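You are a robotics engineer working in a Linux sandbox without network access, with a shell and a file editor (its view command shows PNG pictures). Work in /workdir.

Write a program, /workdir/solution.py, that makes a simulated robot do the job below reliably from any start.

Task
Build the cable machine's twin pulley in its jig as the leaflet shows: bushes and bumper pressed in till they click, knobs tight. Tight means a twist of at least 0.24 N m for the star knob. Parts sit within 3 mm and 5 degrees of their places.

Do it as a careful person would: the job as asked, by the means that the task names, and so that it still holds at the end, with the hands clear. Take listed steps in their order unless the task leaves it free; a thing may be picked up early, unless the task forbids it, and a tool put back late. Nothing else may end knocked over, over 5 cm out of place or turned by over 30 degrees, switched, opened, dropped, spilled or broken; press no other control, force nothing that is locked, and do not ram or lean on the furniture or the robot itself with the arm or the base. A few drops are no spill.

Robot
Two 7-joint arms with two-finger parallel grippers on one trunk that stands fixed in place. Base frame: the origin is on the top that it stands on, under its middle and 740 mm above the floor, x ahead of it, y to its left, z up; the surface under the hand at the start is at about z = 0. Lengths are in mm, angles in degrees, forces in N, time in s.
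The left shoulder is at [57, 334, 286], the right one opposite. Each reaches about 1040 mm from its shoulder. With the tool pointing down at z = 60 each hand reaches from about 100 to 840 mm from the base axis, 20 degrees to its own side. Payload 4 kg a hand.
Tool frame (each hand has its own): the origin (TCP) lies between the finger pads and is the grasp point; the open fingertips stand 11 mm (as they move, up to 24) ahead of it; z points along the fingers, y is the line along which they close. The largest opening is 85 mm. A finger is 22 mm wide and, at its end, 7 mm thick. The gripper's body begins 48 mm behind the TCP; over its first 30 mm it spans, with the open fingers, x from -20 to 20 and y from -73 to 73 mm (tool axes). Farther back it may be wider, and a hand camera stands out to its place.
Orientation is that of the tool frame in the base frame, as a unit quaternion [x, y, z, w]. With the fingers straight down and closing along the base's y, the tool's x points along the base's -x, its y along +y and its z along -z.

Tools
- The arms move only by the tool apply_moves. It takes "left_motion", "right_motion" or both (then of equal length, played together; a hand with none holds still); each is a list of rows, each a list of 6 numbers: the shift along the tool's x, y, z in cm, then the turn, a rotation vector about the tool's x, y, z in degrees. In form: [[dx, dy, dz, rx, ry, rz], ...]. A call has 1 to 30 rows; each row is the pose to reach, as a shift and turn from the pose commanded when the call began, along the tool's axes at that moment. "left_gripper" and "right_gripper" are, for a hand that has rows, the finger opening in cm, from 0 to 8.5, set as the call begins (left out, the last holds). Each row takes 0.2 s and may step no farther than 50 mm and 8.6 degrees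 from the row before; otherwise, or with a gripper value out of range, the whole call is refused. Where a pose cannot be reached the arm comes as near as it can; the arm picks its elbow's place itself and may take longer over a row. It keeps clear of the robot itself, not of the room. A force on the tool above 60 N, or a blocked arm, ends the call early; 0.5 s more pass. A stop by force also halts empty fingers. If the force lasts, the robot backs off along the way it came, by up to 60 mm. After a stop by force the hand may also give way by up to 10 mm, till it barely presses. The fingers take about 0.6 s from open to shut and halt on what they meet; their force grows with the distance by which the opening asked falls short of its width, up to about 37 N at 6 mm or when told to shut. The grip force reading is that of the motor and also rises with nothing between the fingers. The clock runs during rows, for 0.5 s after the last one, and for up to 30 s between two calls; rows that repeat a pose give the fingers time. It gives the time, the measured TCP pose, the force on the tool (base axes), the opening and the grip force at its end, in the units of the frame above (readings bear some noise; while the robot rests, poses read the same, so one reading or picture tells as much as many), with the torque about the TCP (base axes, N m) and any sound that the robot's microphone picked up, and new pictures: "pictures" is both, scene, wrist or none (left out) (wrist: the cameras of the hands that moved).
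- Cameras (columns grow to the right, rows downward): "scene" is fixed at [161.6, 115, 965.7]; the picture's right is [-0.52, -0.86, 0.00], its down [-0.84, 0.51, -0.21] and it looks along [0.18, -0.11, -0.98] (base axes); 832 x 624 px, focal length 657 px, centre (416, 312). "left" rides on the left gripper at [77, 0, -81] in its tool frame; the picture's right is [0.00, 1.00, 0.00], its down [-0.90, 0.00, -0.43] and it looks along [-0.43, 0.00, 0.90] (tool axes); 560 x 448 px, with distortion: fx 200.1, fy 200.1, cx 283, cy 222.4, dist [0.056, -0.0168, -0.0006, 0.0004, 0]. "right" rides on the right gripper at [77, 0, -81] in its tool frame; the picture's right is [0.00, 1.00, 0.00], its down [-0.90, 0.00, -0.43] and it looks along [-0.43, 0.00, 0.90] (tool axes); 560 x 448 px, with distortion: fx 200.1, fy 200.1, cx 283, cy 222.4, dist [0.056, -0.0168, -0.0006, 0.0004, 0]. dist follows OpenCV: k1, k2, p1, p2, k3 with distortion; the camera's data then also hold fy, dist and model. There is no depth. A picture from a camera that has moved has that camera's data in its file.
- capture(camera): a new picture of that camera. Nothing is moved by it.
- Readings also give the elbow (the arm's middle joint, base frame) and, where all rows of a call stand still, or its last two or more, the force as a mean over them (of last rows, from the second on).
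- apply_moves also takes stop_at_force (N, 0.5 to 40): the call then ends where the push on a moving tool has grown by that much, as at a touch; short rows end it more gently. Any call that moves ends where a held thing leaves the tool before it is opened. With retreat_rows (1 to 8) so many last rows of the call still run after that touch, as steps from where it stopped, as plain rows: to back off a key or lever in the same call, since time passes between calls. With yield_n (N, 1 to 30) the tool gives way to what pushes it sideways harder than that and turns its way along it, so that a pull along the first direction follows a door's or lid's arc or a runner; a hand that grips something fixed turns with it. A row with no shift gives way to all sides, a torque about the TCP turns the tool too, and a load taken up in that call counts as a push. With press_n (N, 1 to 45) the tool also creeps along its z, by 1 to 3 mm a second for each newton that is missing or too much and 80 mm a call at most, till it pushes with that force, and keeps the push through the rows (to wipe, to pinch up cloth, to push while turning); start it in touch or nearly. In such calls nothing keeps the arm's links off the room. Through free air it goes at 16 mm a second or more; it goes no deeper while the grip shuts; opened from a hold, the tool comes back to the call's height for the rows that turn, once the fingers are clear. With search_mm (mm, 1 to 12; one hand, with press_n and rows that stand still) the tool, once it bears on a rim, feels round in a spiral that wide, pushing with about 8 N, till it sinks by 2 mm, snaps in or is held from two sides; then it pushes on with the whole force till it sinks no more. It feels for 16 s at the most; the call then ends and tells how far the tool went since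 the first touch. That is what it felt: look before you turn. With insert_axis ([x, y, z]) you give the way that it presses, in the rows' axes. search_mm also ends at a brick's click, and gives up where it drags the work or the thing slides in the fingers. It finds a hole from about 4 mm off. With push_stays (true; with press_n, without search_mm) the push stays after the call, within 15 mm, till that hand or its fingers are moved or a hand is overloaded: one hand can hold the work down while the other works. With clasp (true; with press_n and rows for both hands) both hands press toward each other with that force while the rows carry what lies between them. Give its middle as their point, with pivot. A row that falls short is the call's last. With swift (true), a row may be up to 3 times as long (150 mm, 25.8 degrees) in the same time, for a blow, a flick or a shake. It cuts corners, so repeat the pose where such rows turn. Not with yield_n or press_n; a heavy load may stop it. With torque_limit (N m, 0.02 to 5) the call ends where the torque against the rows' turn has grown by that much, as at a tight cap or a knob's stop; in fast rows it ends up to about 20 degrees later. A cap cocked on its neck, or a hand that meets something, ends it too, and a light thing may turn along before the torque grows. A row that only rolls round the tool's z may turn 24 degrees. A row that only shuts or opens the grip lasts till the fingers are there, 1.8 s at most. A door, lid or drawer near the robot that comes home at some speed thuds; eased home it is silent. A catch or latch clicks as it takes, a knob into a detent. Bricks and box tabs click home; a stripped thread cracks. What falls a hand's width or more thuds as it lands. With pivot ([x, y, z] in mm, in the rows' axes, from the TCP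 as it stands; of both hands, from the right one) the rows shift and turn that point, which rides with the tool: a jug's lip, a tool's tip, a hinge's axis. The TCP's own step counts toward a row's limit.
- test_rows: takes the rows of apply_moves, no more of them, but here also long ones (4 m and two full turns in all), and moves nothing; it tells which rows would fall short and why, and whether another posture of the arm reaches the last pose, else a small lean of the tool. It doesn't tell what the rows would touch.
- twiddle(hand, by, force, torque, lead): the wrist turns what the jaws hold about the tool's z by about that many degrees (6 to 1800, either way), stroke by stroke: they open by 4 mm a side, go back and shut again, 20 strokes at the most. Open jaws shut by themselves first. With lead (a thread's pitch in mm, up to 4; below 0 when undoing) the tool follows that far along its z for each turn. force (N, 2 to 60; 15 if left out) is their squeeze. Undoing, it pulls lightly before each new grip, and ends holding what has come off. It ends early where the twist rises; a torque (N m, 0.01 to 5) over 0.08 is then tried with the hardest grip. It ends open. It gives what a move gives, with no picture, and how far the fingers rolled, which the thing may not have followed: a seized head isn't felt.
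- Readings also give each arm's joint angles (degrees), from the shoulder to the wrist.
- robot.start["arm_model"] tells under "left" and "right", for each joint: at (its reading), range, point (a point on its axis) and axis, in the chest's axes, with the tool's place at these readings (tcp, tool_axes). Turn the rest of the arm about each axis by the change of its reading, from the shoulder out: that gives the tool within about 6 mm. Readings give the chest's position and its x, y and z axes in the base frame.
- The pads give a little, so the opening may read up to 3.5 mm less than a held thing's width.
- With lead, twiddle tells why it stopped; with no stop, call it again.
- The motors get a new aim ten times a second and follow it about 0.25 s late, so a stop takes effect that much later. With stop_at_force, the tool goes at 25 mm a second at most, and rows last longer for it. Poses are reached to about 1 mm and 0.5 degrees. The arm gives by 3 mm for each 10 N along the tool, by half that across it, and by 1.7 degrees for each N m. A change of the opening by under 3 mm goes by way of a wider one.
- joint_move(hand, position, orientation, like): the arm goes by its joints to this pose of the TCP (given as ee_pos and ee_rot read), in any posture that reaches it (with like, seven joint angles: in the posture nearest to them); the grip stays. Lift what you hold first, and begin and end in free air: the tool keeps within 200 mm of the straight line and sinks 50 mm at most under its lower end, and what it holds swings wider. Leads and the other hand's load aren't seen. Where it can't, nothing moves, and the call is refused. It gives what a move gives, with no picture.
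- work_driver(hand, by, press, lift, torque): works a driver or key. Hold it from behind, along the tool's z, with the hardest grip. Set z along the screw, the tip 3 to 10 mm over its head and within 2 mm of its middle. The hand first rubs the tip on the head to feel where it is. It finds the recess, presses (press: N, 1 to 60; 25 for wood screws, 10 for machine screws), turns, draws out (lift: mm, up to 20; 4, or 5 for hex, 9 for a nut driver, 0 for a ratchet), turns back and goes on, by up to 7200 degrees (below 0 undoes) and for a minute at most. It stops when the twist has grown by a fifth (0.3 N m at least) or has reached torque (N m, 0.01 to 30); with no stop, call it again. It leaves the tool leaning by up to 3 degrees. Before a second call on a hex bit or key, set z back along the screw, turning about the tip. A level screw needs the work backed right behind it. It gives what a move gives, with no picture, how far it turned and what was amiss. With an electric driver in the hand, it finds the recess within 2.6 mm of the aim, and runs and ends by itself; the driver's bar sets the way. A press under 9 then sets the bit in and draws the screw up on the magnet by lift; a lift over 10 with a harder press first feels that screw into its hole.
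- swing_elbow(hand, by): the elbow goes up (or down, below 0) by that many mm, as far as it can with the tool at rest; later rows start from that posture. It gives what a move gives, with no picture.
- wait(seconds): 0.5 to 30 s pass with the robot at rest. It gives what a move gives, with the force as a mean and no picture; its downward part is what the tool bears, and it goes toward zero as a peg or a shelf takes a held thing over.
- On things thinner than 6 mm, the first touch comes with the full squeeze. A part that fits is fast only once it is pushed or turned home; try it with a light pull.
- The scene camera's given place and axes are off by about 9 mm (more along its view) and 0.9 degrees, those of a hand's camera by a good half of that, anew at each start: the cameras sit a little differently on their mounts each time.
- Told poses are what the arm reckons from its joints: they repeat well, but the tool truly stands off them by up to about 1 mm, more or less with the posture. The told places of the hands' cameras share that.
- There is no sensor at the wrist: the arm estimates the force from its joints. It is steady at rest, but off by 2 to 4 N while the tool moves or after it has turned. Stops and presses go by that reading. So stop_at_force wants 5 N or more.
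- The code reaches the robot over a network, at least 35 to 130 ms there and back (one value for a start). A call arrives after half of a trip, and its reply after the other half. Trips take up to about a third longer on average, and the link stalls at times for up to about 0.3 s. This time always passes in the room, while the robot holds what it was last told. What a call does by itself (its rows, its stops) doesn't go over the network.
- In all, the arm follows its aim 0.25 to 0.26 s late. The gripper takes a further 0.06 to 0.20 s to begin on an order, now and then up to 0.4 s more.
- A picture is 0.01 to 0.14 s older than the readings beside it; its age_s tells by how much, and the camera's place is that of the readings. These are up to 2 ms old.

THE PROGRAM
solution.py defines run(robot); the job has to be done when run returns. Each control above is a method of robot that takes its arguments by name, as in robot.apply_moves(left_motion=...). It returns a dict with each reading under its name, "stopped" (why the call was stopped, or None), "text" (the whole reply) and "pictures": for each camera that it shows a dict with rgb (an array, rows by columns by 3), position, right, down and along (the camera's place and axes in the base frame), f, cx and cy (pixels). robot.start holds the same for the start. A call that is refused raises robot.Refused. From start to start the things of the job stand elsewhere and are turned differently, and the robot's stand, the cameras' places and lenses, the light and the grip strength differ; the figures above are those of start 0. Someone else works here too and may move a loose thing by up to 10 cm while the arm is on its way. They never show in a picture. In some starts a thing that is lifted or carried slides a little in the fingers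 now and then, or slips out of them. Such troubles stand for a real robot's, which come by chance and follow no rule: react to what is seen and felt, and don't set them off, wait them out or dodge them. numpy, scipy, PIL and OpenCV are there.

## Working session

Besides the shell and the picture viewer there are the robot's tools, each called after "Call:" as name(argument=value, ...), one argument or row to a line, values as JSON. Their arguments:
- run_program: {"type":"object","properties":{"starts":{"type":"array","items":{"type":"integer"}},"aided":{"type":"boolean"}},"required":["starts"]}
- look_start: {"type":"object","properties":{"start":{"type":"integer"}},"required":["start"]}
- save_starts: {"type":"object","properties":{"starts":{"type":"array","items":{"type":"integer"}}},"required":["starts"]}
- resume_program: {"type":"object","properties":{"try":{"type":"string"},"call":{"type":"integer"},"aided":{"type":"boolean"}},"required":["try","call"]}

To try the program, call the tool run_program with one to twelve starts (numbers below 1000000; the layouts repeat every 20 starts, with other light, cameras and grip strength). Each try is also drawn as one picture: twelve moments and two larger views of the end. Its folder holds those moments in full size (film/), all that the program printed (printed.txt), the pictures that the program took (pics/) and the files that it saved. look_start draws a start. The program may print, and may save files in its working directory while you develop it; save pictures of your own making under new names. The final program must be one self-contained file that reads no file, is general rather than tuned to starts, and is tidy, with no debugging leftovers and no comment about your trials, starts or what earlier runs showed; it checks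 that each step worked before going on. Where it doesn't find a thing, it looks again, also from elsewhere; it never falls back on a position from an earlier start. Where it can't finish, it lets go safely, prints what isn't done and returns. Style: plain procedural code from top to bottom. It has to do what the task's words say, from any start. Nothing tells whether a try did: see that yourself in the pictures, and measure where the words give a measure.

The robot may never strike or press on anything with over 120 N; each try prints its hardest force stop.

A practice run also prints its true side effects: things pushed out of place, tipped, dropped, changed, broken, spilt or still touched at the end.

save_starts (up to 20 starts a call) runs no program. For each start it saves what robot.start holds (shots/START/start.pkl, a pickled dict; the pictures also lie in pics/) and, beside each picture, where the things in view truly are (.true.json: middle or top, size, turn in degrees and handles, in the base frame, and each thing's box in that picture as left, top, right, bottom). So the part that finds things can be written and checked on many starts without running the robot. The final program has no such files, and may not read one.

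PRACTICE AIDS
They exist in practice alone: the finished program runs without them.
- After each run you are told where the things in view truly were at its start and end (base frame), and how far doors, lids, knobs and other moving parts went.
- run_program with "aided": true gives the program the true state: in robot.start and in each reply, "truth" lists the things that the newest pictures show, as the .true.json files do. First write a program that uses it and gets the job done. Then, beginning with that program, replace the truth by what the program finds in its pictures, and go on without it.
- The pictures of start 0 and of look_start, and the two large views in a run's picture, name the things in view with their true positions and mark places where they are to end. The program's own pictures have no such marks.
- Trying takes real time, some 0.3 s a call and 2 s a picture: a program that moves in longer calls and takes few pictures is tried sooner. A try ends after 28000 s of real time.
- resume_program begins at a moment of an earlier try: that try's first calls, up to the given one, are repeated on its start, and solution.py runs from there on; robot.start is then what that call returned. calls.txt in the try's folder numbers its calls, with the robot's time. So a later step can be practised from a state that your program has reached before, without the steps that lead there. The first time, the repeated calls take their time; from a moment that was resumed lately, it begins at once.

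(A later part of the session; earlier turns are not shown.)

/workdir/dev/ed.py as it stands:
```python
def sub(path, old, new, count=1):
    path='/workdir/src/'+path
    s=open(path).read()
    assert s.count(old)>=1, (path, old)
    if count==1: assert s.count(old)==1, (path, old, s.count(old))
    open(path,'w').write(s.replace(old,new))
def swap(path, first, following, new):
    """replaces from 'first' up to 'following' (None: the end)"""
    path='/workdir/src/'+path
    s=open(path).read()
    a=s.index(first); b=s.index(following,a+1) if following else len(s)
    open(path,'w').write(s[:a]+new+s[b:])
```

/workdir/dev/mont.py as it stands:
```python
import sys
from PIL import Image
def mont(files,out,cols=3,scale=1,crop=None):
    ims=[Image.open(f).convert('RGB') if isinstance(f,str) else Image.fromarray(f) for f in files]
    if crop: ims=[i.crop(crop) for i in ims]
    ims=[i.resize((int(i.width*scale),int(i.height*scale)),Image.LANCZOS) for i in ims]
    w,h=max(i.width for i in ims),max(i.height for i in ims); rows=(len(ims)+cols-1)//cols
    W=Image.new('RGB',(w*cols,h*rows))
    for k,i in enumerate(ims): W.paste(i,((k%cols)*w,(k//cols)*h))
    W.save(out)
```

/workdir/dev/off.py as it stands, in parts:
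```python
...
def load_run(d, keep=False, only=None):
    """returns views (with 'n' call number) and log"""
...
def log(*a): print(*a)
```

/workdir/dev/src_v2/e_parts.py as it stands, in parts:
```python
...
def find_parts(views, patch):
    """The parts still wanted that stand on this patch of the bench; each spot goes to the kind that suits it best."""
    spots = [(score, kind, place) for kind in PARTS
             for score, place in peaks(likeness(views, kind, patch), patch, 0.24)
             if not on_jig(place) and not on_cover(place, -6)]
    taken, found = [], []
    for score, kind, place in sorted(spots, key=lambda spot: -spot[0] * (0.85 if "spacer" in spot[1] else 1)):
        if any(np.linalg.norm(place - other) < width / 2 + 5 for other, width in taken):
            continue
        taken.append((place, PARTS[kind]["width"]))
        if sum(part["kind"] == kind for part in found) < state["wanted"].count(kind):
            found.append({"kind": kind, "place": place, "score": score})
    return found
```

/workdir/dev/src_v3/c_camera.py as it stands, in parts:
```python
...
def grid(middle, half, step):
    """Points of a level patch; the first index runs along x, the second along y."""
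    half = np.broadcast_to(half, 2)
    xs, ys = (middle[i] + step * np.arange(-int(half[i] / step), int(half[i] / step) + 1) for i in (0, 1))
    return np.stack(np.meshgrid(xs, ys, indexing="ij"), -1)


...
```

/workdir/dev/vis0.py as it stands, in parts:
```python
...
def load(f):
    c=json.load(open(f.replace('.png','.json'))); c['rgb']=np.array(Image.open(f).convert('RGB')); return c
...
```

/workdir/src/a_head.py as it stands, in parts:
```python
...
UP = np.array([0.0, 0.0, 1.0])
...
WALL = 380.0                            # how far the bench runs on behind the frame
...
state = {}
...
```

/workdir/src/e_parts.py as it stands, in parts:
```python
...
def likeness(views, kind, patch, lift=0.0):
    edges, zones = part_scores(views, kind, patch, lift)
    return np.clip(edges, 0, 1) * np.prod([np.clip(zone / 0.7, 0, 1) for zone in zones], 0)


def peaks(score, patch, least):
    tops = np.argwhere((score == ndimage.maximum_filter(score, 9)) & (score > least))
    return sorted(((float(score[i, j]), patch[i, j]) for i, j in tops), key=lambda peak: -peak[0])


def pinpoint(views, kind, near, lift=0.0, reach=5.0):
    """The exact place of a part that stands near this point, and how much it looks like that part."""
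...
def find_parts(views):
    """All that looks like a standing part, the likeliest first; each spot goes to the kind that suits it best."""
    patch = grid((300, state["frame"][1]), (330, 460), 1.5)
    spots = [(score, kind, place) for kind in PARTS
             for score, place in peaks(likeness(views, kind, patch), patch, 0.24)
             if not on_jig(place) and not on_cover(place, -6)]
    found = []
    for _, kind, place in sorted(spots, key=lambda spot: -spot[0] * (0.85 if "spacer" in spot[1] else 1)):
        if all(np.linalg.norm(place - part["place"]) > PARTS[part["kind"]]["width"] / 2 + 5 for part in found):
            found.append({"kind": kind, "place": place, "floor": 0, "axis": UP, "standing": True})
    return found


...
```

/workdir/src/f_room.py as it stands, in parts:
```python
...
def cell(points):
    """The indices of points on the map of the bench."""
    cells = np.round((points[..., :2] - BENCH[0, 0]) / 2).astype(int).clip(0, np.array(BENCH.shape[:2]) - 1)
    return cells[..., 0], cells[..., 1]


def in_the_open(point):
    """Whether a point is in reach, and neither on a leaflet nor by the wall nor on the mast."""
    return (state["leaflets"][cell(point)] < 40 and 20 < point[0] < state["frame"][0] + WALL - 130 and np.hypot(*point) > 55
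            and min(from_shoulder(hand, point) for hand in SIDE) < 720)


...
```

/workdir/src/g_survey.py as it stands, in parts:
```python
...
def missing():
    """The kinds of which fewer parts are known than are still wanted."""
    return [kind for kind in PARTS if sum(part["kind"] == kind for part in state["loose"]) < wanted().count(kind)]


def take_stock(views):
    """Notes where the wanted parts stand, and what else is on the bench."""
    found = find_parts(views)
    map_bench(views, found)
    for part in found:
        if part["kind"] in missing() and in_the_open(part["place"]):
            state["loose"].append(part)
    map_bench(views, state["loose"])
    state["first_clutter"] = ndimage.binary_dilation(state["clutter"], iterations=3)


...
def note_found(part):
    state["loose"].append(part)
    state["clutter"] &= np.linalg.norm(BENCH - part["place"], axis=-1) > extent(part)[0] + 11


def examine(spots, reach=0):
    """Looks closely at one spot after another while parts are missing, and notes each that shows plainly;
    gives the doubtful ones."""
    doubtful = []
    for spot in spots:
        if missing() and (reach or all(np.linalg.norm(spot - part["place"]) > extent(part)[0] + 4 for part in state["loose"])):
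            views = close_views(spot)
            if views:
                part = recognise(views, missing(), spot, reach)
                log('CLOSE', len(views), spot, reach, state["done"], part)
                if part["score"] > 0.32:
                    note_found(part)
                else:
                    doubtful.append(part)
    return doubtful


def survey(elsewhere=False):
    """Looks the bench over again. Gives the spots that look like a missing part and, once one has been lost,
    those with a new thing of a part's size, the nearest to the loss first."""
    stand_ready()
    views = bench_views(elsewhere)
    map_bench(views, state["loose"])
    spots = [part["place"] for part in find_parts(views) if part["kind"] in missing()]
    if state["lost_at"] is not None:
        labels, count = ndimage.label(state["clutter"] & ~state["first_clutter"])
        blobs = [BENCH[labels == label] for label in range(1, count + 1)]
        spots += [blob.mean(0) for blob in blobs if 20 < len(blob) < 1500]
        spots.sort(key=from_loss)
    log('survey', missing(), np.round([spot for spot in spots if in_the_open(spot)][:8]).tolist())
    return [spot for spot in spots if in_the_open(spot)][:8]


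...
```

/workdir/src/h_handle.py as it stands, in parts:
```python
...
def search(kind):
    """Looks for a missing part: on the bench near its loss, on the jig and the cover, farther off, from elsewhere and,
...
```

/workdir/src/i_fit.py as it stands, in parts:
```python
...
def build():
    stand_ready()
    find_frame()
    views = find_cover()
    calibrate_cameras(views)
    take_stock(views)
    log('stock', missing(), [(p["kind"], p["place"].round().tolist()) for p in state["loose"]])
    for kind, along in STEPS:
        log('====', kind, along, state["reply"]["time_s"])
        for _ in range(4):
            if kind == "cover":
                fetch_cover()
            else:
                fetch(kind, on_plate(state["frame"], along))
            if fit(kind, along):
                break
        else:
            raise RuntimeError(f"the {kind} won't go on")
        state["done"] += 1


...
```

```bash
cd /workdir; python3 - <<'E'
exec(open('/workdir/dev/ed.py').read())
sub('f_room.py','''state["leaflets"][cell(point)] < 40 and 20 < point[0] < state["frame"][0] + WALL - 130''','''state["leaflets"][cell(point)] < 40 and point[0] < state["frame"][0] + WALL - 130''')
sub('e_parts.py','''grid((300, state["frame"][1]), (330, 460), 1.5)''','''grid((280, state["frame"][1]), (350, 460), 1.5)''')
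sub('g_survey.py','''                if part["score"] > 0.32:
                    note_found(part)
                else:
                    doubtful.append(part)
''','''                there_before = state["first_clutter"][cell(part["place"])]
                if part["score"] > (0.48 if there_before else 0.32):
                    note_found(part)
                elif not there_before:
                    doubtful.append(part)
''')
sub('g_survey.py','''    gives the doubtful ones."""''','''    gives the doubtful ones. What has lain there from the beginning may belong to other work and has to show more plainly."""''')
E
cat > dev/t_stock.py <<'E'
exec(open('/workdir/dev/off.py').read())
N={'short spacer':'short spacer','wheel':'pulley wheel','bush':'brass bush','guard':'cable guard','long spacer':'long spacer','knob':'star knob','bumper':'rubber bumper'}
for d in sys.argv[1:]:
    L=open(d+'/log.txt').read(); import re
    n=int(re.search(r'\[(\d+)\] stock',L)[1])
    views,_=load_run(d,only=lambda i:i<n); S=pickle.load(open(d+'/state.pkl','rb')); state.update(S)
    state.update(done=0,loose=[],leaflets=0,cover=S['stand'].copy())
    views=[v for v in views if abs(v['tool_place'][2]-220)<12][:8]
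    found=find_parts(views); take_stock(views)
    extra=[(p['kind'],p['place'].round().astype(int).tolist()) for p in found if not any(p is q for q in state['loose']) and in_the_open(p['place'])]
    print(d,len(views),missing(),'extra',extra,'minx',round(min(p['place'][0] for p in state['loose'])))
E
python3 dev/t_stock.py runs/025_start*
```

```text
runs/025_start30 8 [] extra [('knob', [378, 245]), ('knob', [310, 121]), ('bush', [242, 263]), ('guard', [358, 113]), ('wheel', [490, 173]), ('bush', [391, -346]), ('wheel', [214, -328]), ('bumper', [278, -124]), ('long spacer', [397, -241]), ('short spacer', [414, 128]), ('guard', [246, -20]), ('short spacer', [444, -271])] minx 214
runs/025_start31 8 [] extra [('knob', [277, -72]), ('bush', [270, -196]), ('knob', [271, 246]), ('bush', [511, 296]), ('guard', [254, 29]), ('wheel', [157, -10]), ('guard', [454, -216]), ('long spacer', [332, -154]), ('wheel', [154, 237]), ('bumper', [292, 72]), ('short spacer', [318, -256]), ('short spacer', [542, 78])] minx 154
runs/025_start32 8 [] extra [('knob', [222, -20]), ('bush', [158, -161]), ('knob', [476, -339]), ('bush', [96, 73]), ('guard', [236, 220]), ('short spacer', [229, -200]), ('guard', [78, -237]), ('wheel', [127, -5]), ('bumper', [240, 172]), ('wheel', [320, 142]), ('long spacer', [379, -18]), ('short spacer', [458, 142])] minx 78
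runs/025_start33 8 [] extra [('knob', [280, 341]), ('bush', [420, -232]), ('knob', [290, 116]), ('guard', [127, -20]), ('guard', [342, 382]), ('long spacer', [300, -65]), ('bush', [552, 320]), ('short spacer', [146, -176]), ('wheel', [266, -209]), ('wheel', [394, 304]), ('bumper', [278, 26]), ('short spacer', [304, 196])] minx 127
runs/025_start34 8 [] extra [('knob', [379, 150]), ('knob', [266, -182]), ('bush', [448, 189]), ('bush', [480, -299]), ('guard', [166, 177]), ('guard', [330, -299]), ('short spacer', [238, -60]), ('short spacer', [268, -111]), ('wheel', [276, 34]), ('wheel', [259, 264]), ('long spacer', [404, 259]), ('bumper', [68, -156])] minx 68
runs/025_start35 8 [] extra [('bush', [272, 161]), ('knob', [150, 140]), ('knob', [312, -275]), ('bush', [127, 19]), ('guard', [132, -254]), ('guard', [396, 250]), ('short spacer', [176, -5]), ('wheel', [199, -263]), ('bumper', [316, -403]), ('wheel', [200, 241]), ('long spacer', [62, 73]), ('short spacer', [331, 166])] minx 62
runs/025_start36 8 [] extra [('knob', [224, -89]), ('knob', [361, -179]), ('bush', [188, 241]), ('bush', [208, 109]), ('guard', [254, -293]), ('short spacer', [307, 266]), ('wheel', [220, -11]), ('long spacer', [373, 203]), ('wheel', [84, -122]), ('guard', [542, -65]), ('bumper', [250, -148]), ('short spacer', [468, -157])] minx 84
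runs/025_start37 8 [] extra [('bush', [312, -83]), ('knob', [301, 95]), ('bush', [262, 158]), ('knob', [76, 167]), ('guard', [418, 193]), ('long spacer', [134, 110]), ('short spacer', [270, -158]), ('bumper', [229, -106]), ('short spacer', [259, 13]), ('wheel', [198, 364]), ('wheel', [490, -161]), ('guard', [164, 44])] minx 76
runs/025_start38 8 [] extra [('bush', [170, -314]), ('knob', [150, 14]), ('long spacer', [182, -38]), ('bush', [340, 161]), ('knob', [10, -88]), ('short spacer', [271, 206]), ('guard', [354, -155]), ('wheel', [182, -166]), ('guard', [184, 106]), ('bumper', [312, -226]), ('wheel', [241, 281]), ('short spacer', [128, -65])] minx 10
runs/025_start39 8 [] extra [('knob', [224, -81]), ('bush', [202, -227]), ('bush', [208, 84]), ('guard', [277, -266]), ('knob', [427, 175]), ('guard', [260, 127]), ('wheel', [404, -233]), ('long spacer', [148, -17]), ('wheel', [283, 202]), ('short spacer', [216, 189]), ('bumper', [190, 24]), ('short spacer', [516, 154])] minx 148
runs/025_start47 8 [] extra [('bush', [253, -323]), ('knob', [428, -418]), ('guard', [406, -341]), ('bush', [331, 88]), ('wheel', [146, -418]), ('knob', [463, 43]), ('bumper', [306, -308]), ('short spacer', [248, 161]), ('guard', [90, -11]), ('wheel', [424, 130]), ('long spacer', [427, -182]), ('short spacer', [433, -127])] minx 90
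runs/025_start49 8 [] extra [('bush', [224, -252]), ('guard', [199, -362]), ('knob', [110, -153]), ('guard', [192, -57]), ('knob', [408, 84]), ('bush', [62, 73]), ('bumper', [250, -339]), ('wheel', [324, 118]), ('wheel', [382, -282]), ('short spacer', [103, -39]), ('long spacer', [334, 49]), ('short spacer', [145, -522])] minx 62
```

View /workdir/runs/025_start49/film.png

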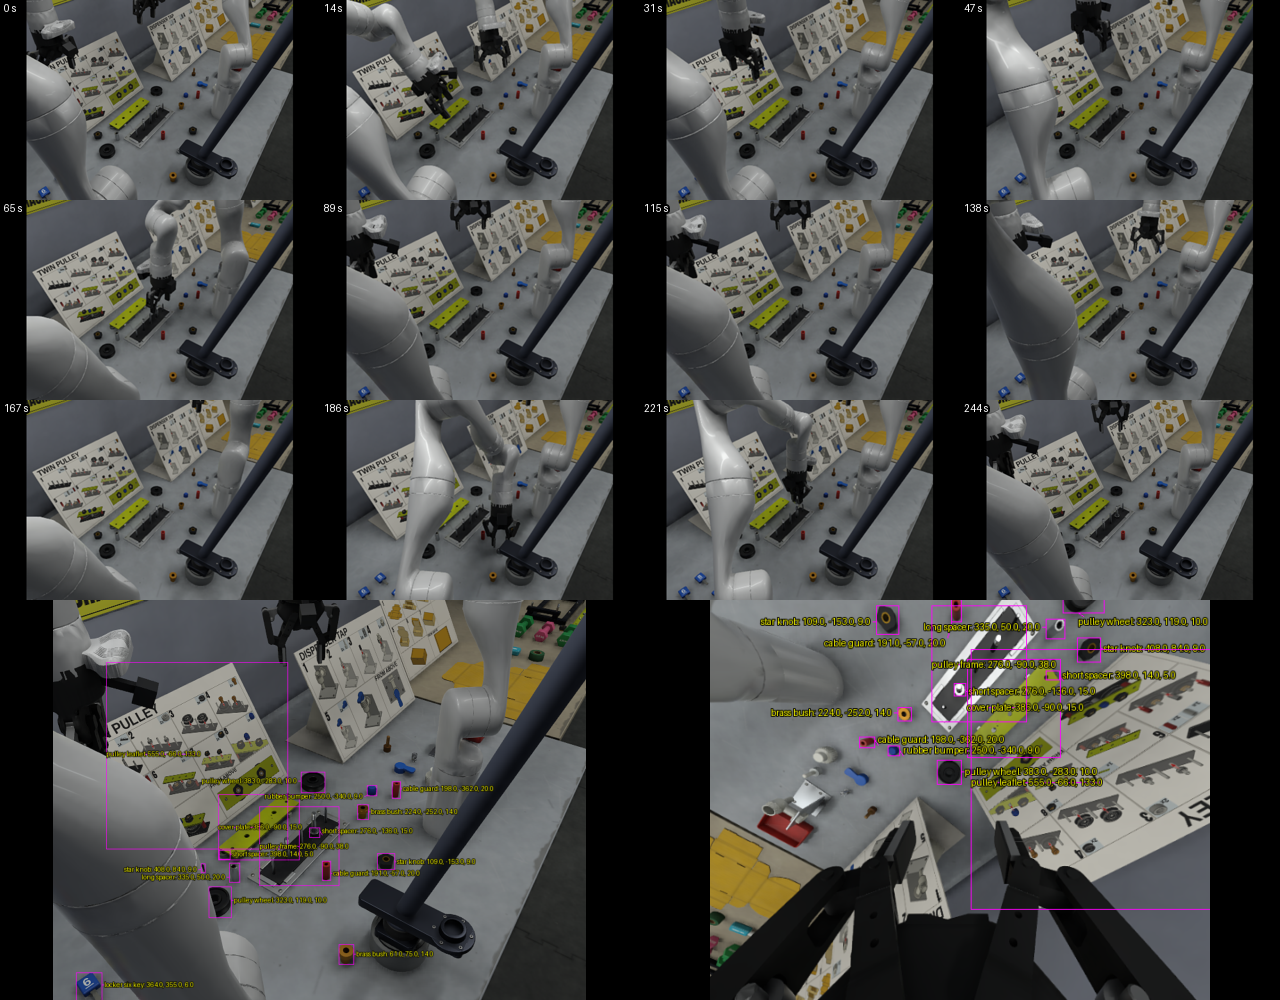

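```bash
cd /workdir; cat > dev/t_stock.py <<'E'
exec(open('/workdir/dev/off.py').read())
import re,collections
N={'short spacer':'short spacer','wheel':'pulley wheel','bush':'brass bush','guard':'cable guard','long spacer':'long spacer','knob':'star knob','bumper':'rubber bumper'}
R=collections.defaultdict(list); F=[]
for d in sys.argv[1:]:
    L=open(d+'/log.txt').read(); m=re.search(r'\[(\d+)\] stock',L)
    if not m: continue
    n=int(m[1]); s=int(d.split('start')[1])%20
    T=[t for f in glob.glob('shots/%d/pics/*.true.json'%s) for t in (lambda j: j if isinstance(j,list) else j.get('things',j.get('truth')))(json.load(open(f)))]
    views,_=load_run(d,only=lambda i:i<n); S=pickle.load(open(d+'/state.pkl','rb')); state.update(S)
    state.update(done=0,loose=[],leaflets=0,cover=S.get('stand',S.get('supports')).copy())
    views=[v for v in views if abs(v['tool_place'][2]-220)<12][:8]
    for p in find_parts(views):
        sc=pinpoint(views,p['kind'],p['place'])[1]
        patch=grid(p['place'],45,1.5); co=likeness(views,p['kind'],patch)[28:33,28:33].max()
        true=any(t['name']==N[p['kind']] and np.hypot(*(t['centre'][:2]-p['place']))<8 for t in T)
        rel=(p['place']-state['frame'][:2]).round().astype(int).tolist()
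        if true: R[p['kind']].append(round(float(co),2))
        else: F.append((d[5:],p['kind'],rel,round(float(co),2),round(sc,2)))
for k in R: print(k,sorted(R[k])[:8])
for f in F: print(*f)
E
python3 dev/t_stock.py runs/025_start* runs/018_start* 2>&1 | tail -60
grep -h '\] look ' runs/025_*/log.txt | awk '{k=$3; if($3=="short"||$3=="long")k=$3" "$4; print k, $NF}' | sort -k1,1 -s | python3 -c "
import sys,collections
R=collections.defaultdict(list)
for l in sys.stdin: *k,v=l.split(); R[' '.join(k)].append(float(v))
for k in R: print(k,sorted(R[k])[:10])"
```

```text
knob [0.47, 0.49, 0.49, 0.5, 0.51, 0.51, 0.52, 0.52]
bush [0.44, 0.47, 0.5, 0.52, 0.52, 0.53, 0.53, 0.55]
guard [0.28, 0.36, 0.37, 0.37, 0.37, 0.4, 0.44, 0.45]
wheel [0.36, 0.38, 0.38, 0.38, 0.4, 0.4, 0.41, 0.42]
bumper [0.36, 0.38, 0.38, 0.39, 0.39, 0.4, 0.4, 0.4]
long spacer [0.3, 0.34, 0.39, 0.41, 0.42, 0.43, 0.43, 0.44]
short spacer [0.24, 0.26, 0.31, 0.31, 0.32, 0.33, 0.34, 0.35]
025_start33 guard [-250, -81] 0.54 0.7
025_start33 short spacer [-230, -237] 0.52 0.73
025_start35 short spacer [341, -297] 0.25 0.37
025_start37 long spacer [219, 272] 0.25 0.32
025_start38 long spacer [-323, -32] 0.26 0.34
025_start49 short spacer [-132, -434] 0.24 0.35
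018_start22 short spacer [-132, -434] 0.24 0.36
018_start28 short spacer [-132, -434] 0.24 0.35
bumper [0.54, 0.56, 0.57, 0.59, 0.6, 0.6, 0.61, 0.62, 0.62, 0.62]
bush [0.0, 0.56, 0.59, 0.63, 0.73, 0.75, 0.77, 0.79, 0.79, 0.79]
guard [0.69, 0.69, 0.7, 0.7, 0.73, 0.74, 0.75, 0.75, 0.75, 0.75]
knob [0.8, 0.83, 0.85, 0.86, 0.86, 0.87, 0.87, 0.87, 0.88, 0.88]
long spacer [0.61, 0.79, 0.8, 0.83, 0.84, 0.85, 0.85, 0.88, 0.88, 0.9]
short spacer [0.03, 0.03, 0.53, 0.54, 0.55, 0.56, 0.59, 0.65, 0.65, 0.65]
wheel [0.0, 0.01, 0.58, 0.59, 0.6, 0.62, 0.63, 0.64, 0.64, 0.64]
```

```bash
cd /workdir; python3 - <<'E'
exec(open('/workdir/dev/ed.py').read())
sub('e_parts.py','''peaks(likeness(views, kind, patch), patch, 0.24)''','''peaks(likeness(views, kind, patch), patch, 0.2)''')
sub('e_parts.py','''    for _, kind, place in sorted(spots''','''    for score, kind, place in sorted(spots''')
sub('e_parts.py','''"axis": UP, "standing": True})
    return found''','''"axis": UP, "standing": True, "score": score})
    return found''')
sub('g_survey.py','''        if part["kind"] in missing() and in_the_open(part["place"]):
            state["loose"].append(part)''','''        if part["kind"] in missing() and part["score"] > 0.3 and in_the_open(part["place"]):
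            state["loose"].append(part)''')
sub('g_survey.py','''    """Notes where the wanted parts stand, and what else is on the bench."""''','''    """Notes where the wanted parts plainly stand, and what else is on the bench."""''')
E
python3 dev/t_stock.py runs/025_start* runs/018_start* 2>&1 | tail -n +8; ./build.sh
```

```text
025_start32 short spacer [-131, -434] 0.22 0.32
025_start33 guard [-250, -81] 0.54 0.7
025_start33 short spacer [-230, -237] 0.52 0.73
025_start33 short spacer [-131, -434] 0.22 0.3
025_start34 short spacer [-131, -434] 0.23 0.34
025_start35 short spacer [341, -297] 0.25 0.37
025_start35 bumper [11, 382] 0.21 0.29
025_start35 long spacer [343, -250] 0.24 0.29
025_start35 short spacer [-131, -434] 0.21 0.34
025_start36 bumper [11, 380] 0.2 0.28
025_start36 short spacer [-132, -434] 0.21 0.3
025_start37 long spacer [219, 272] 0.25 0.32
025_start38 long spacer [-323, -32] 0.26 0.34
025_start38 bumper [10, 382] 0.2 0.29
025_start38 short spacer [-133, -432] 0.22 0.34
025_start39 short spacer [-131, -434] 0.2 0.3
025_start47 short spacer [-131, -434] 0.21 0.29
025_start49 short spacer [-132, -434] 0.24 0.35
025_start49 long spacer [305, -441] 0.22 0.3
018_start20 bumper [12, 380] 0.21 0.29
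018_start21 short spacer [-132, -432] 0.22 0.34
018_start21 short spacer [245, -342] 0.2 0.27
018_start22 bumper [10, 382] 0.22 0.29
018_start22 short spacer [-132, -434] 0.24 0.36
018_start22 bumper [100, 376] 0.2 0.29
018_start22 long spacer [-326, 66] 0.22 0.27
018_start23 bumper [12, 381] 0.2 0.27
018_start23 short spacer [246, -346] 0.23 0.29
018_start23 short spacer [-131, -432] 0.2 0.28
018_start24 short spacer [-132, -434] 0.21 0.34
018_start25 long spacer [-379, 63] 0.22 0.29
018_start25 short spacer [-132, -434] 0.21 0.34
018_start26 short spacer [241, -345] 0.24 0.3
018_start26 short spacer [-131, -433] 0.22 0.32
018_start28 short spacer [-132, -434] 0.24 0.35
018_start28 bumper [13, 378] 0.2 0.28
```

Call:
run_program(
  starts=[58,69,42,48],
)

```text
start 58: the program ran to its end; ended at 1190 s after 650 calls; force stops 0; side effects: none; picture: runs/026_start58/film.png
truly, at the start (base frame, mm): short spacer middle [271.0, 206.0, 5.0], turned 109.0 degrees; pulley wheel middle [242.0, 282.0, 10.0], turned 45.0 degrees; cable guard middle [184.0, 106.0, 20.0], turned 51.0 degrees; short spacer middle [128.0, -64.0, 5.0], turned 109.0 degrees; pulley wheel middle [183.0, -165.0, 10.0], turned 165.0 degrees; cable guard middle [355.0, -155.0, 20.0], turned -162.0 degrees; long spacer middle [182.0, -37.0, 20.0], turned 124.0 degrees; cover plate middle [386.0, 10.0, 15.0], turned -90.0 degrees; brass bush middle [341.0, 162.0, 14.0], turned -143.0 degrees; star knob middle [11.0, -87.0, 9.0], turned -144.0 degrees; star knob middle [149.0, 15.0, 9.0], turned -159.0 degrees; rubber bumper middle [311.0, -225.0, 9.0], turned 103.0 degrees; pulley leaflet middle [553.0, 63.0, 133.0], turned -89.0 degrees; tap leaflet middle [465.0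, -510.0, 133.0], turned -90.0 degrees; pulley frame middle [276.0, 10.0, 38.0], turned -90.0 degrees; worn valve middle [306.0, -420.0, 24.0], turned -90.0 degrees
truly, at the end (base frame, mm): pulley wheel middle [277.0, 56.0, 30.0], turned 47.0 degrees; pulley wheel middle [276.0, -36.0, 30.0], turned 123.0 degrees; cable guard middle [275.0, -81.0, 29.0], turned -163.0 degrees; cover plate middle [276.0, 10.0, 51.0], turned -90.0 degrees; star knob middle [276.0, 56.0, 63.0], turned 155.0 degrees; star knob middle [276.0, -36.0, 63.0], turned 160.0 degrees; rubber bumper middle [276.0, 10.0, 64.0], turned 102.0 degrees; pulley leaflet middle [553.0, 63.0, 133.0], turned -89.0 degrees; locker eight key middle [364.0, 390.0, 6.0], turned -92.0 degrees; tap lever middle [223.0, -360.0, 9.0], turned -90.0 degrees; locker ten key middle [274.0, 390.0, 6.0], turned -85.0 degrees; worn valve middle [306.0, -420.0, 24.0], turned -90.0 degrees; tap leaflet middle [465.0, -510.0, 133.0], turned -90.0 degrees; pulley frame middle [276.0, 10.0, 38.0], turned -90.0 degrees; locker six key middle [364.0, 454.0, 6.0], turned -100.0 degrees; valve spring middle [226.0, -420.0, 11.0], turned -90.0 degrees

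start 69: the program ran to its end; ended at 1474 s after 841 calls; force stops 0; side effects: none; picture: runs/026_start69/film.png
truly, at the start (base frame, mm): short spacer middle [398.0, 14.0, 5.0], turned 117.0 degrees; pulley wheel middle [323.0, 119.0, 10.0], turned 130.0 degrees; cable guard middle [191.0, -57.0, 20.0], turned -15.0 degrees; short spacer middle [103.0, -38.0, 5.0], turned -111.0 degrees; pulley wheel middle [383.0, -283.0, 10.0], turned -61.0 degrees; cable guard middle [198.0, -362.0, 20.0], turned 61.0 degrees; long spacer middle [335.0, 50.0, 20.0], turned 100.0 degrees; cover plate middle [386.0, -90.0, 15.0], turned -90.0 degrees; brass bush middle [61.0, 75.0, 14.0], turned -170.0 degrees; star knob middle [408.0, 84.0, 9.0], turned -117.0 degrees; brass bush middle [224.0, -252.0, 14.0], turned 171.0 degrees; star knob middle [109.0, -153.0, 9.0], turned -130.0 degrees; rubber bumper middle [250.0, -340.0, 9.0], turned 123.0 degrees; pulley leaflet middle [555.0, -66.0, 133.0], turned -91.0 degrees; locker eight key middle [364.0, 290.0, 6.0], turned -92.0 degrees; pulley frame middle [276.0, -90.0, 38.0], turned -90.0 degrees
truly, at the end (base frame, mm): pulley wheel middle [276.0, -44.0, 30.0], turned 131.0 degrees; cable guard middle [276.0, -181.0, 29.0], turned -13.0 degrees; pulley wheel middle [276.0, -136.0, 30.0], turned -50.0 degrees; cable guard middle [277.0, 1.0, 29.0], turned 62.0 degrees; cover plate middle [276.0, -89.0, 51.0], turned -91.0 degrees; star knob middle [276.0, -44.0, 63.0], turned -99.0 degrees; star knob middle [276.0, -136.0, 63.0], turned 129.0 degrees; rubber bumper middle [276.0, -90.0, 64.0], turned 120.0 degrees; locker eight key middle [364.0, 290.0, 6.0], turned -92.0 degrees; pulley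 leaflet middle [555.0, -66.0, 133.0], turned -91.0 degrees; locker ten key middle [274.0, 290.0, 6.0], turned -85.0 degrees; pulley frame middle [276.0, -90.0, 38.0], turned -90.0 degrees; tap lever middle [223.0, -460.0, 9.0], turned -90.0 degrees

start 42: the program ran to its end; ended at 1059 s after 571 calls; force stops 0; side effects: none; picture: runs/026_start42/film.png
truly, at the start (base frame, mm): short spacer middle [311.0, 173.0, 5.0], turned 92.0 degrees; pulley wheel middle [182.0, 269.0, 10.0], turned -37.0 degrees; cable guard middle [336.0, -66.0, 20.0], turned -46.0 degrees; short spacer middle [332.0, 23.0, 5.0], turned -15.0 degrees; pulley wheel middle [226.0, -237.0, 10.0], turned 44.0 degrees; cable guard middle [180.0, -160.0, 20.0], turned 67.0 degrees; long spacer middle [368.0, -245.0, 20.0], turned 55.0 degrees; cover plate middle [386.0, -40.0, 15.0], turned -90.0 degrees; brass bush middle [258.0, 156.0, 14.0], turned -150.0 degrees; star knob middle [159.0, 144.0, 9.0], turned -52.0 degrees; brass bush middle [144.0, -280.0, 14.0], turned 162.0 degrees; star knob middle [136.0, -80.0, 9.0], turned -124.0 degrees; rubber bumper middle [398.0, -187.0, 9.0], turned -34.0 degrees; pulley leaflet middle [561.0, -62.0, 133.0], turned -92.0 degrees; locker eight key middle [364.0, 340.0, 6.0], turned -92.0 degrees; pulley frame middle [276.0, -40.0, 38.0], turned -90.0 degrees
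truly, at the end (base frame, mm): pulley wheel middle [276.0, 6.0, 30.0], turned -24.0 degrees; pulley wheel middle [276.0, -86.0, 30.0], turned 26.0 degrees; cover plate middle [276.0, -40.0, 51.0], turned -90.0 degrees; star knob middle [276.0, 6.0, 63.0], turned -60.0 degrees; star knob middle [276.0, -86.0, 63.0], turned 179.0 degrees; rubber bumper middle [276.0, -40.0, 64.0], turned -37.0 degrees; pulley leaflet middle [561.0, -62.0, 133.0], turned -92.0 degrees; locker eight key middle [364.0, 340.0, 6.0], turned -92.0 degrees; locker ten key middle [274.0, 340.0, 6.0], turned -85.0 degrees; locker six key middle [364.0, 404.0, 6.0], turned -100.0 degrees; pulley frame middle [276.0, -40.0, 38.0], turned -90.0 degrees; locker five key middle [274.0, 405.0, 6.0], turned -97.0 degrees; locker thirteen key middle [184.0, 340.0, 6.0], turned -86.0 degrees; tap lever middle [223.0, -410.0, 9.0], turned -90.0 degrees; worn valve middle [306.0, -470.0, 24.0], turned -90.0 degrees; tap bonnet middle [146.0, -410.0, 21.0], turned -90.0 degrees

start 48: the program ran to its end; ended at 1084 s after 561 calls; force stops 0; side effects: none; picture: runs/026_start48/film.png
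truly, at the start (base frame, mm): short spacer middle [442.0, 149.0, 5.0], turned 67.0 degrees; pulley wheel middle [315.0, 293.0, 10.0], turned 108.0 degrees; cable guard middle [135.0, 236.0, 20.0], turned 178.0 degrees; short spacer middle [229.0, -78.0, 5.0], turned 133.0 degrees; pulley wheel middle [308.0, -202.0, 10.0], turned -163.0 degrees; cable guard middle [177.0, -37.0, 20.0], turned 57.0 degrees; long spacer middle [422.0, -207.0, 20.0], turned -60.0 degrees; cover plate middle [436.0, 10.0, 15.0], turned -90.0 degrees; brass bush middle [187.0, 199.0, 14.0], turned -152.0 degrees; star knob middle [413.0, 253.0, 9.0], turned -47.0 degrees; brass bush middle [161.0, -143.0, 14.0], turned -63.0 degrees; star knob middle [249.0, 34.0, 9.0], turned -143.0 degrees; rubber bumper middle [426.0, -154.0, 9.0], turned -47.0 degrees; pulley leaflet middle [608.0, -28.0, 133.0], turned -86.0 degrees; pulley frame middle [326.0, 10.0, 38.0], turned -90.0 degrees; tap leaflet middle [515.0, -510.0, 133.0], turned -90.0 degrees
truly, at the end (base frame, mm): pulley wheel middle [327.0, 56.0, 30.0], turned 105.0 degrees; pulley wheel middle [326.0, -36.0, 30.0], turned -167.0 degrees; cover plate middle [327.0, 10.0, 51.0], turned -90.0 degrees; star knob middle [326.0, 56.0, 63.0], turned -89.0 degrees; star knob middle [326.0, -36.0, 63.0], turned 105.0 degrees; rubber bumper middle [326.0, 10.0, 64.0], turned -45.0 degrees; tap lever middle [273.0, -360.0, 9.0], turned -90.0 degrees; locker ten key middle [324.0, 390.0, 6.0], turned -85.0 degrees; locker eight key middle [414.0, 390.0, 6.0], turned -92.0 degrees; worn valve middle [356.0, -420.0, 24.0], turned -90.0 degrees; tap bonnet middle [196.0, -360.0, 21.0], turned -90.0 degrees; pulley frame middle [326.0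, 10.0, 38.0], turned -90.0 degrees; locker thirteen key middle [234.0, 390.0, 6.0], turned -86.0 degrees; valve spring middle [276.0, -420.0, 11.0], turned -90.0 degrees; pulley leaflet middle [608.0, -28.0, 133.0], turned -86.0 degrees; locker five key middle [324.0, 455.0, 6.0], turned -97.0 degrees
```

```bash
cd /workdir; python3 - <<'E'
exec(open('/workdir/dev/ed.py').read())
sub('g_survey.py','''    spots = [part["place"] for part in find_parts(views) if part["kind"] in missing()]
''','''    spots = [part["place"] for part in find_parts(views) if part["kind"] in missing()
             and (part["score"] > 0.3 or state["lost_at"] is None or not state["first_clutter"][cell(part["place"])])]
''')
sub('i_fit.py','''        state["done"] += 1
''','''        state.update(done=state["done"] + 1, lost_at=None)
''')
E
cp -r src dev/src_v4; (cat src/*.py dev/rec.py dev/exp_jig.py; echo "SEED = 0") > solution.py; python3 -m py_compile solution.py; grep -E 'survey|CLOSE|cover' runs/026_start69/log.txt | cut -c1-200 | head -20
```

```text
[55] survey ['short spacer'] [[104.0, -38.0], [145.0, -522.0]]
[68] CLOSE 3 [ 145.  -522.1] 0 0 {'kind': 'short spacer', 'place': array([ 143.9, -519.9]), 'floor': 0, 'axis': array([0., 0., 1.]), 'standing': np.True_, 'score': 0.3592683851104422}
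[83] survey ['short spacer'] [[104.0, -38.0], [144.0, -524.0]]
[96] CLOSE 3 [ 143.5 -523.6] 0 0 {'kind': 'short spacer', 'place': array([ 144.3, -517.9]), 'floor': 0, 'axis': array([0., 0., 1.]), 'standing': np.True_, 'score': 0.3616610032351897}
[101] cover [386.6 -88.7  90. ] [(array([386.4, -89. ,  90. ]), np.float64(0.8701298701298701), 12.0), (array([386.4, -88.9,  90. ]), np.float64(0.6298701298701299), 0.0)]
[132] survey ['short spacer'] [[104.0, -38.0], [145.0, -522.0]]
[139] cover [386.6 -58.7  90. ] [(array([388.3, -58.9,  89.5]), np.float64(0.8636363636363636), 12.0), (array([388.3, -59.8,  89.5]), np.float64(0.6298701298701299), 0.0)]
[168] survey ['short spacer'] [[104.0, -38.0], [398.0, 13.0], [145.0, -522.0]]
[181] CLOSE 3 [398.5  13.4] 0 0 {'kind': 'short spacer', 'place': array([399.2,  13.4]), 'floor': 0, 'axis': array([0., 0., 1.]), 'standing': np.True_, 'score': 0.5613648752686838}
[442] ==== cover 0.0 673.9
[446] cover [ 386.6 -118.7   90. ] [(array([ 387.6, -118.3,   90.1]), np.float64(0.7987012987012987), 12.0), (array([ 387.7, -119.1,   90.1]), np.float64(0.6623376623376623), 0.0)]
```

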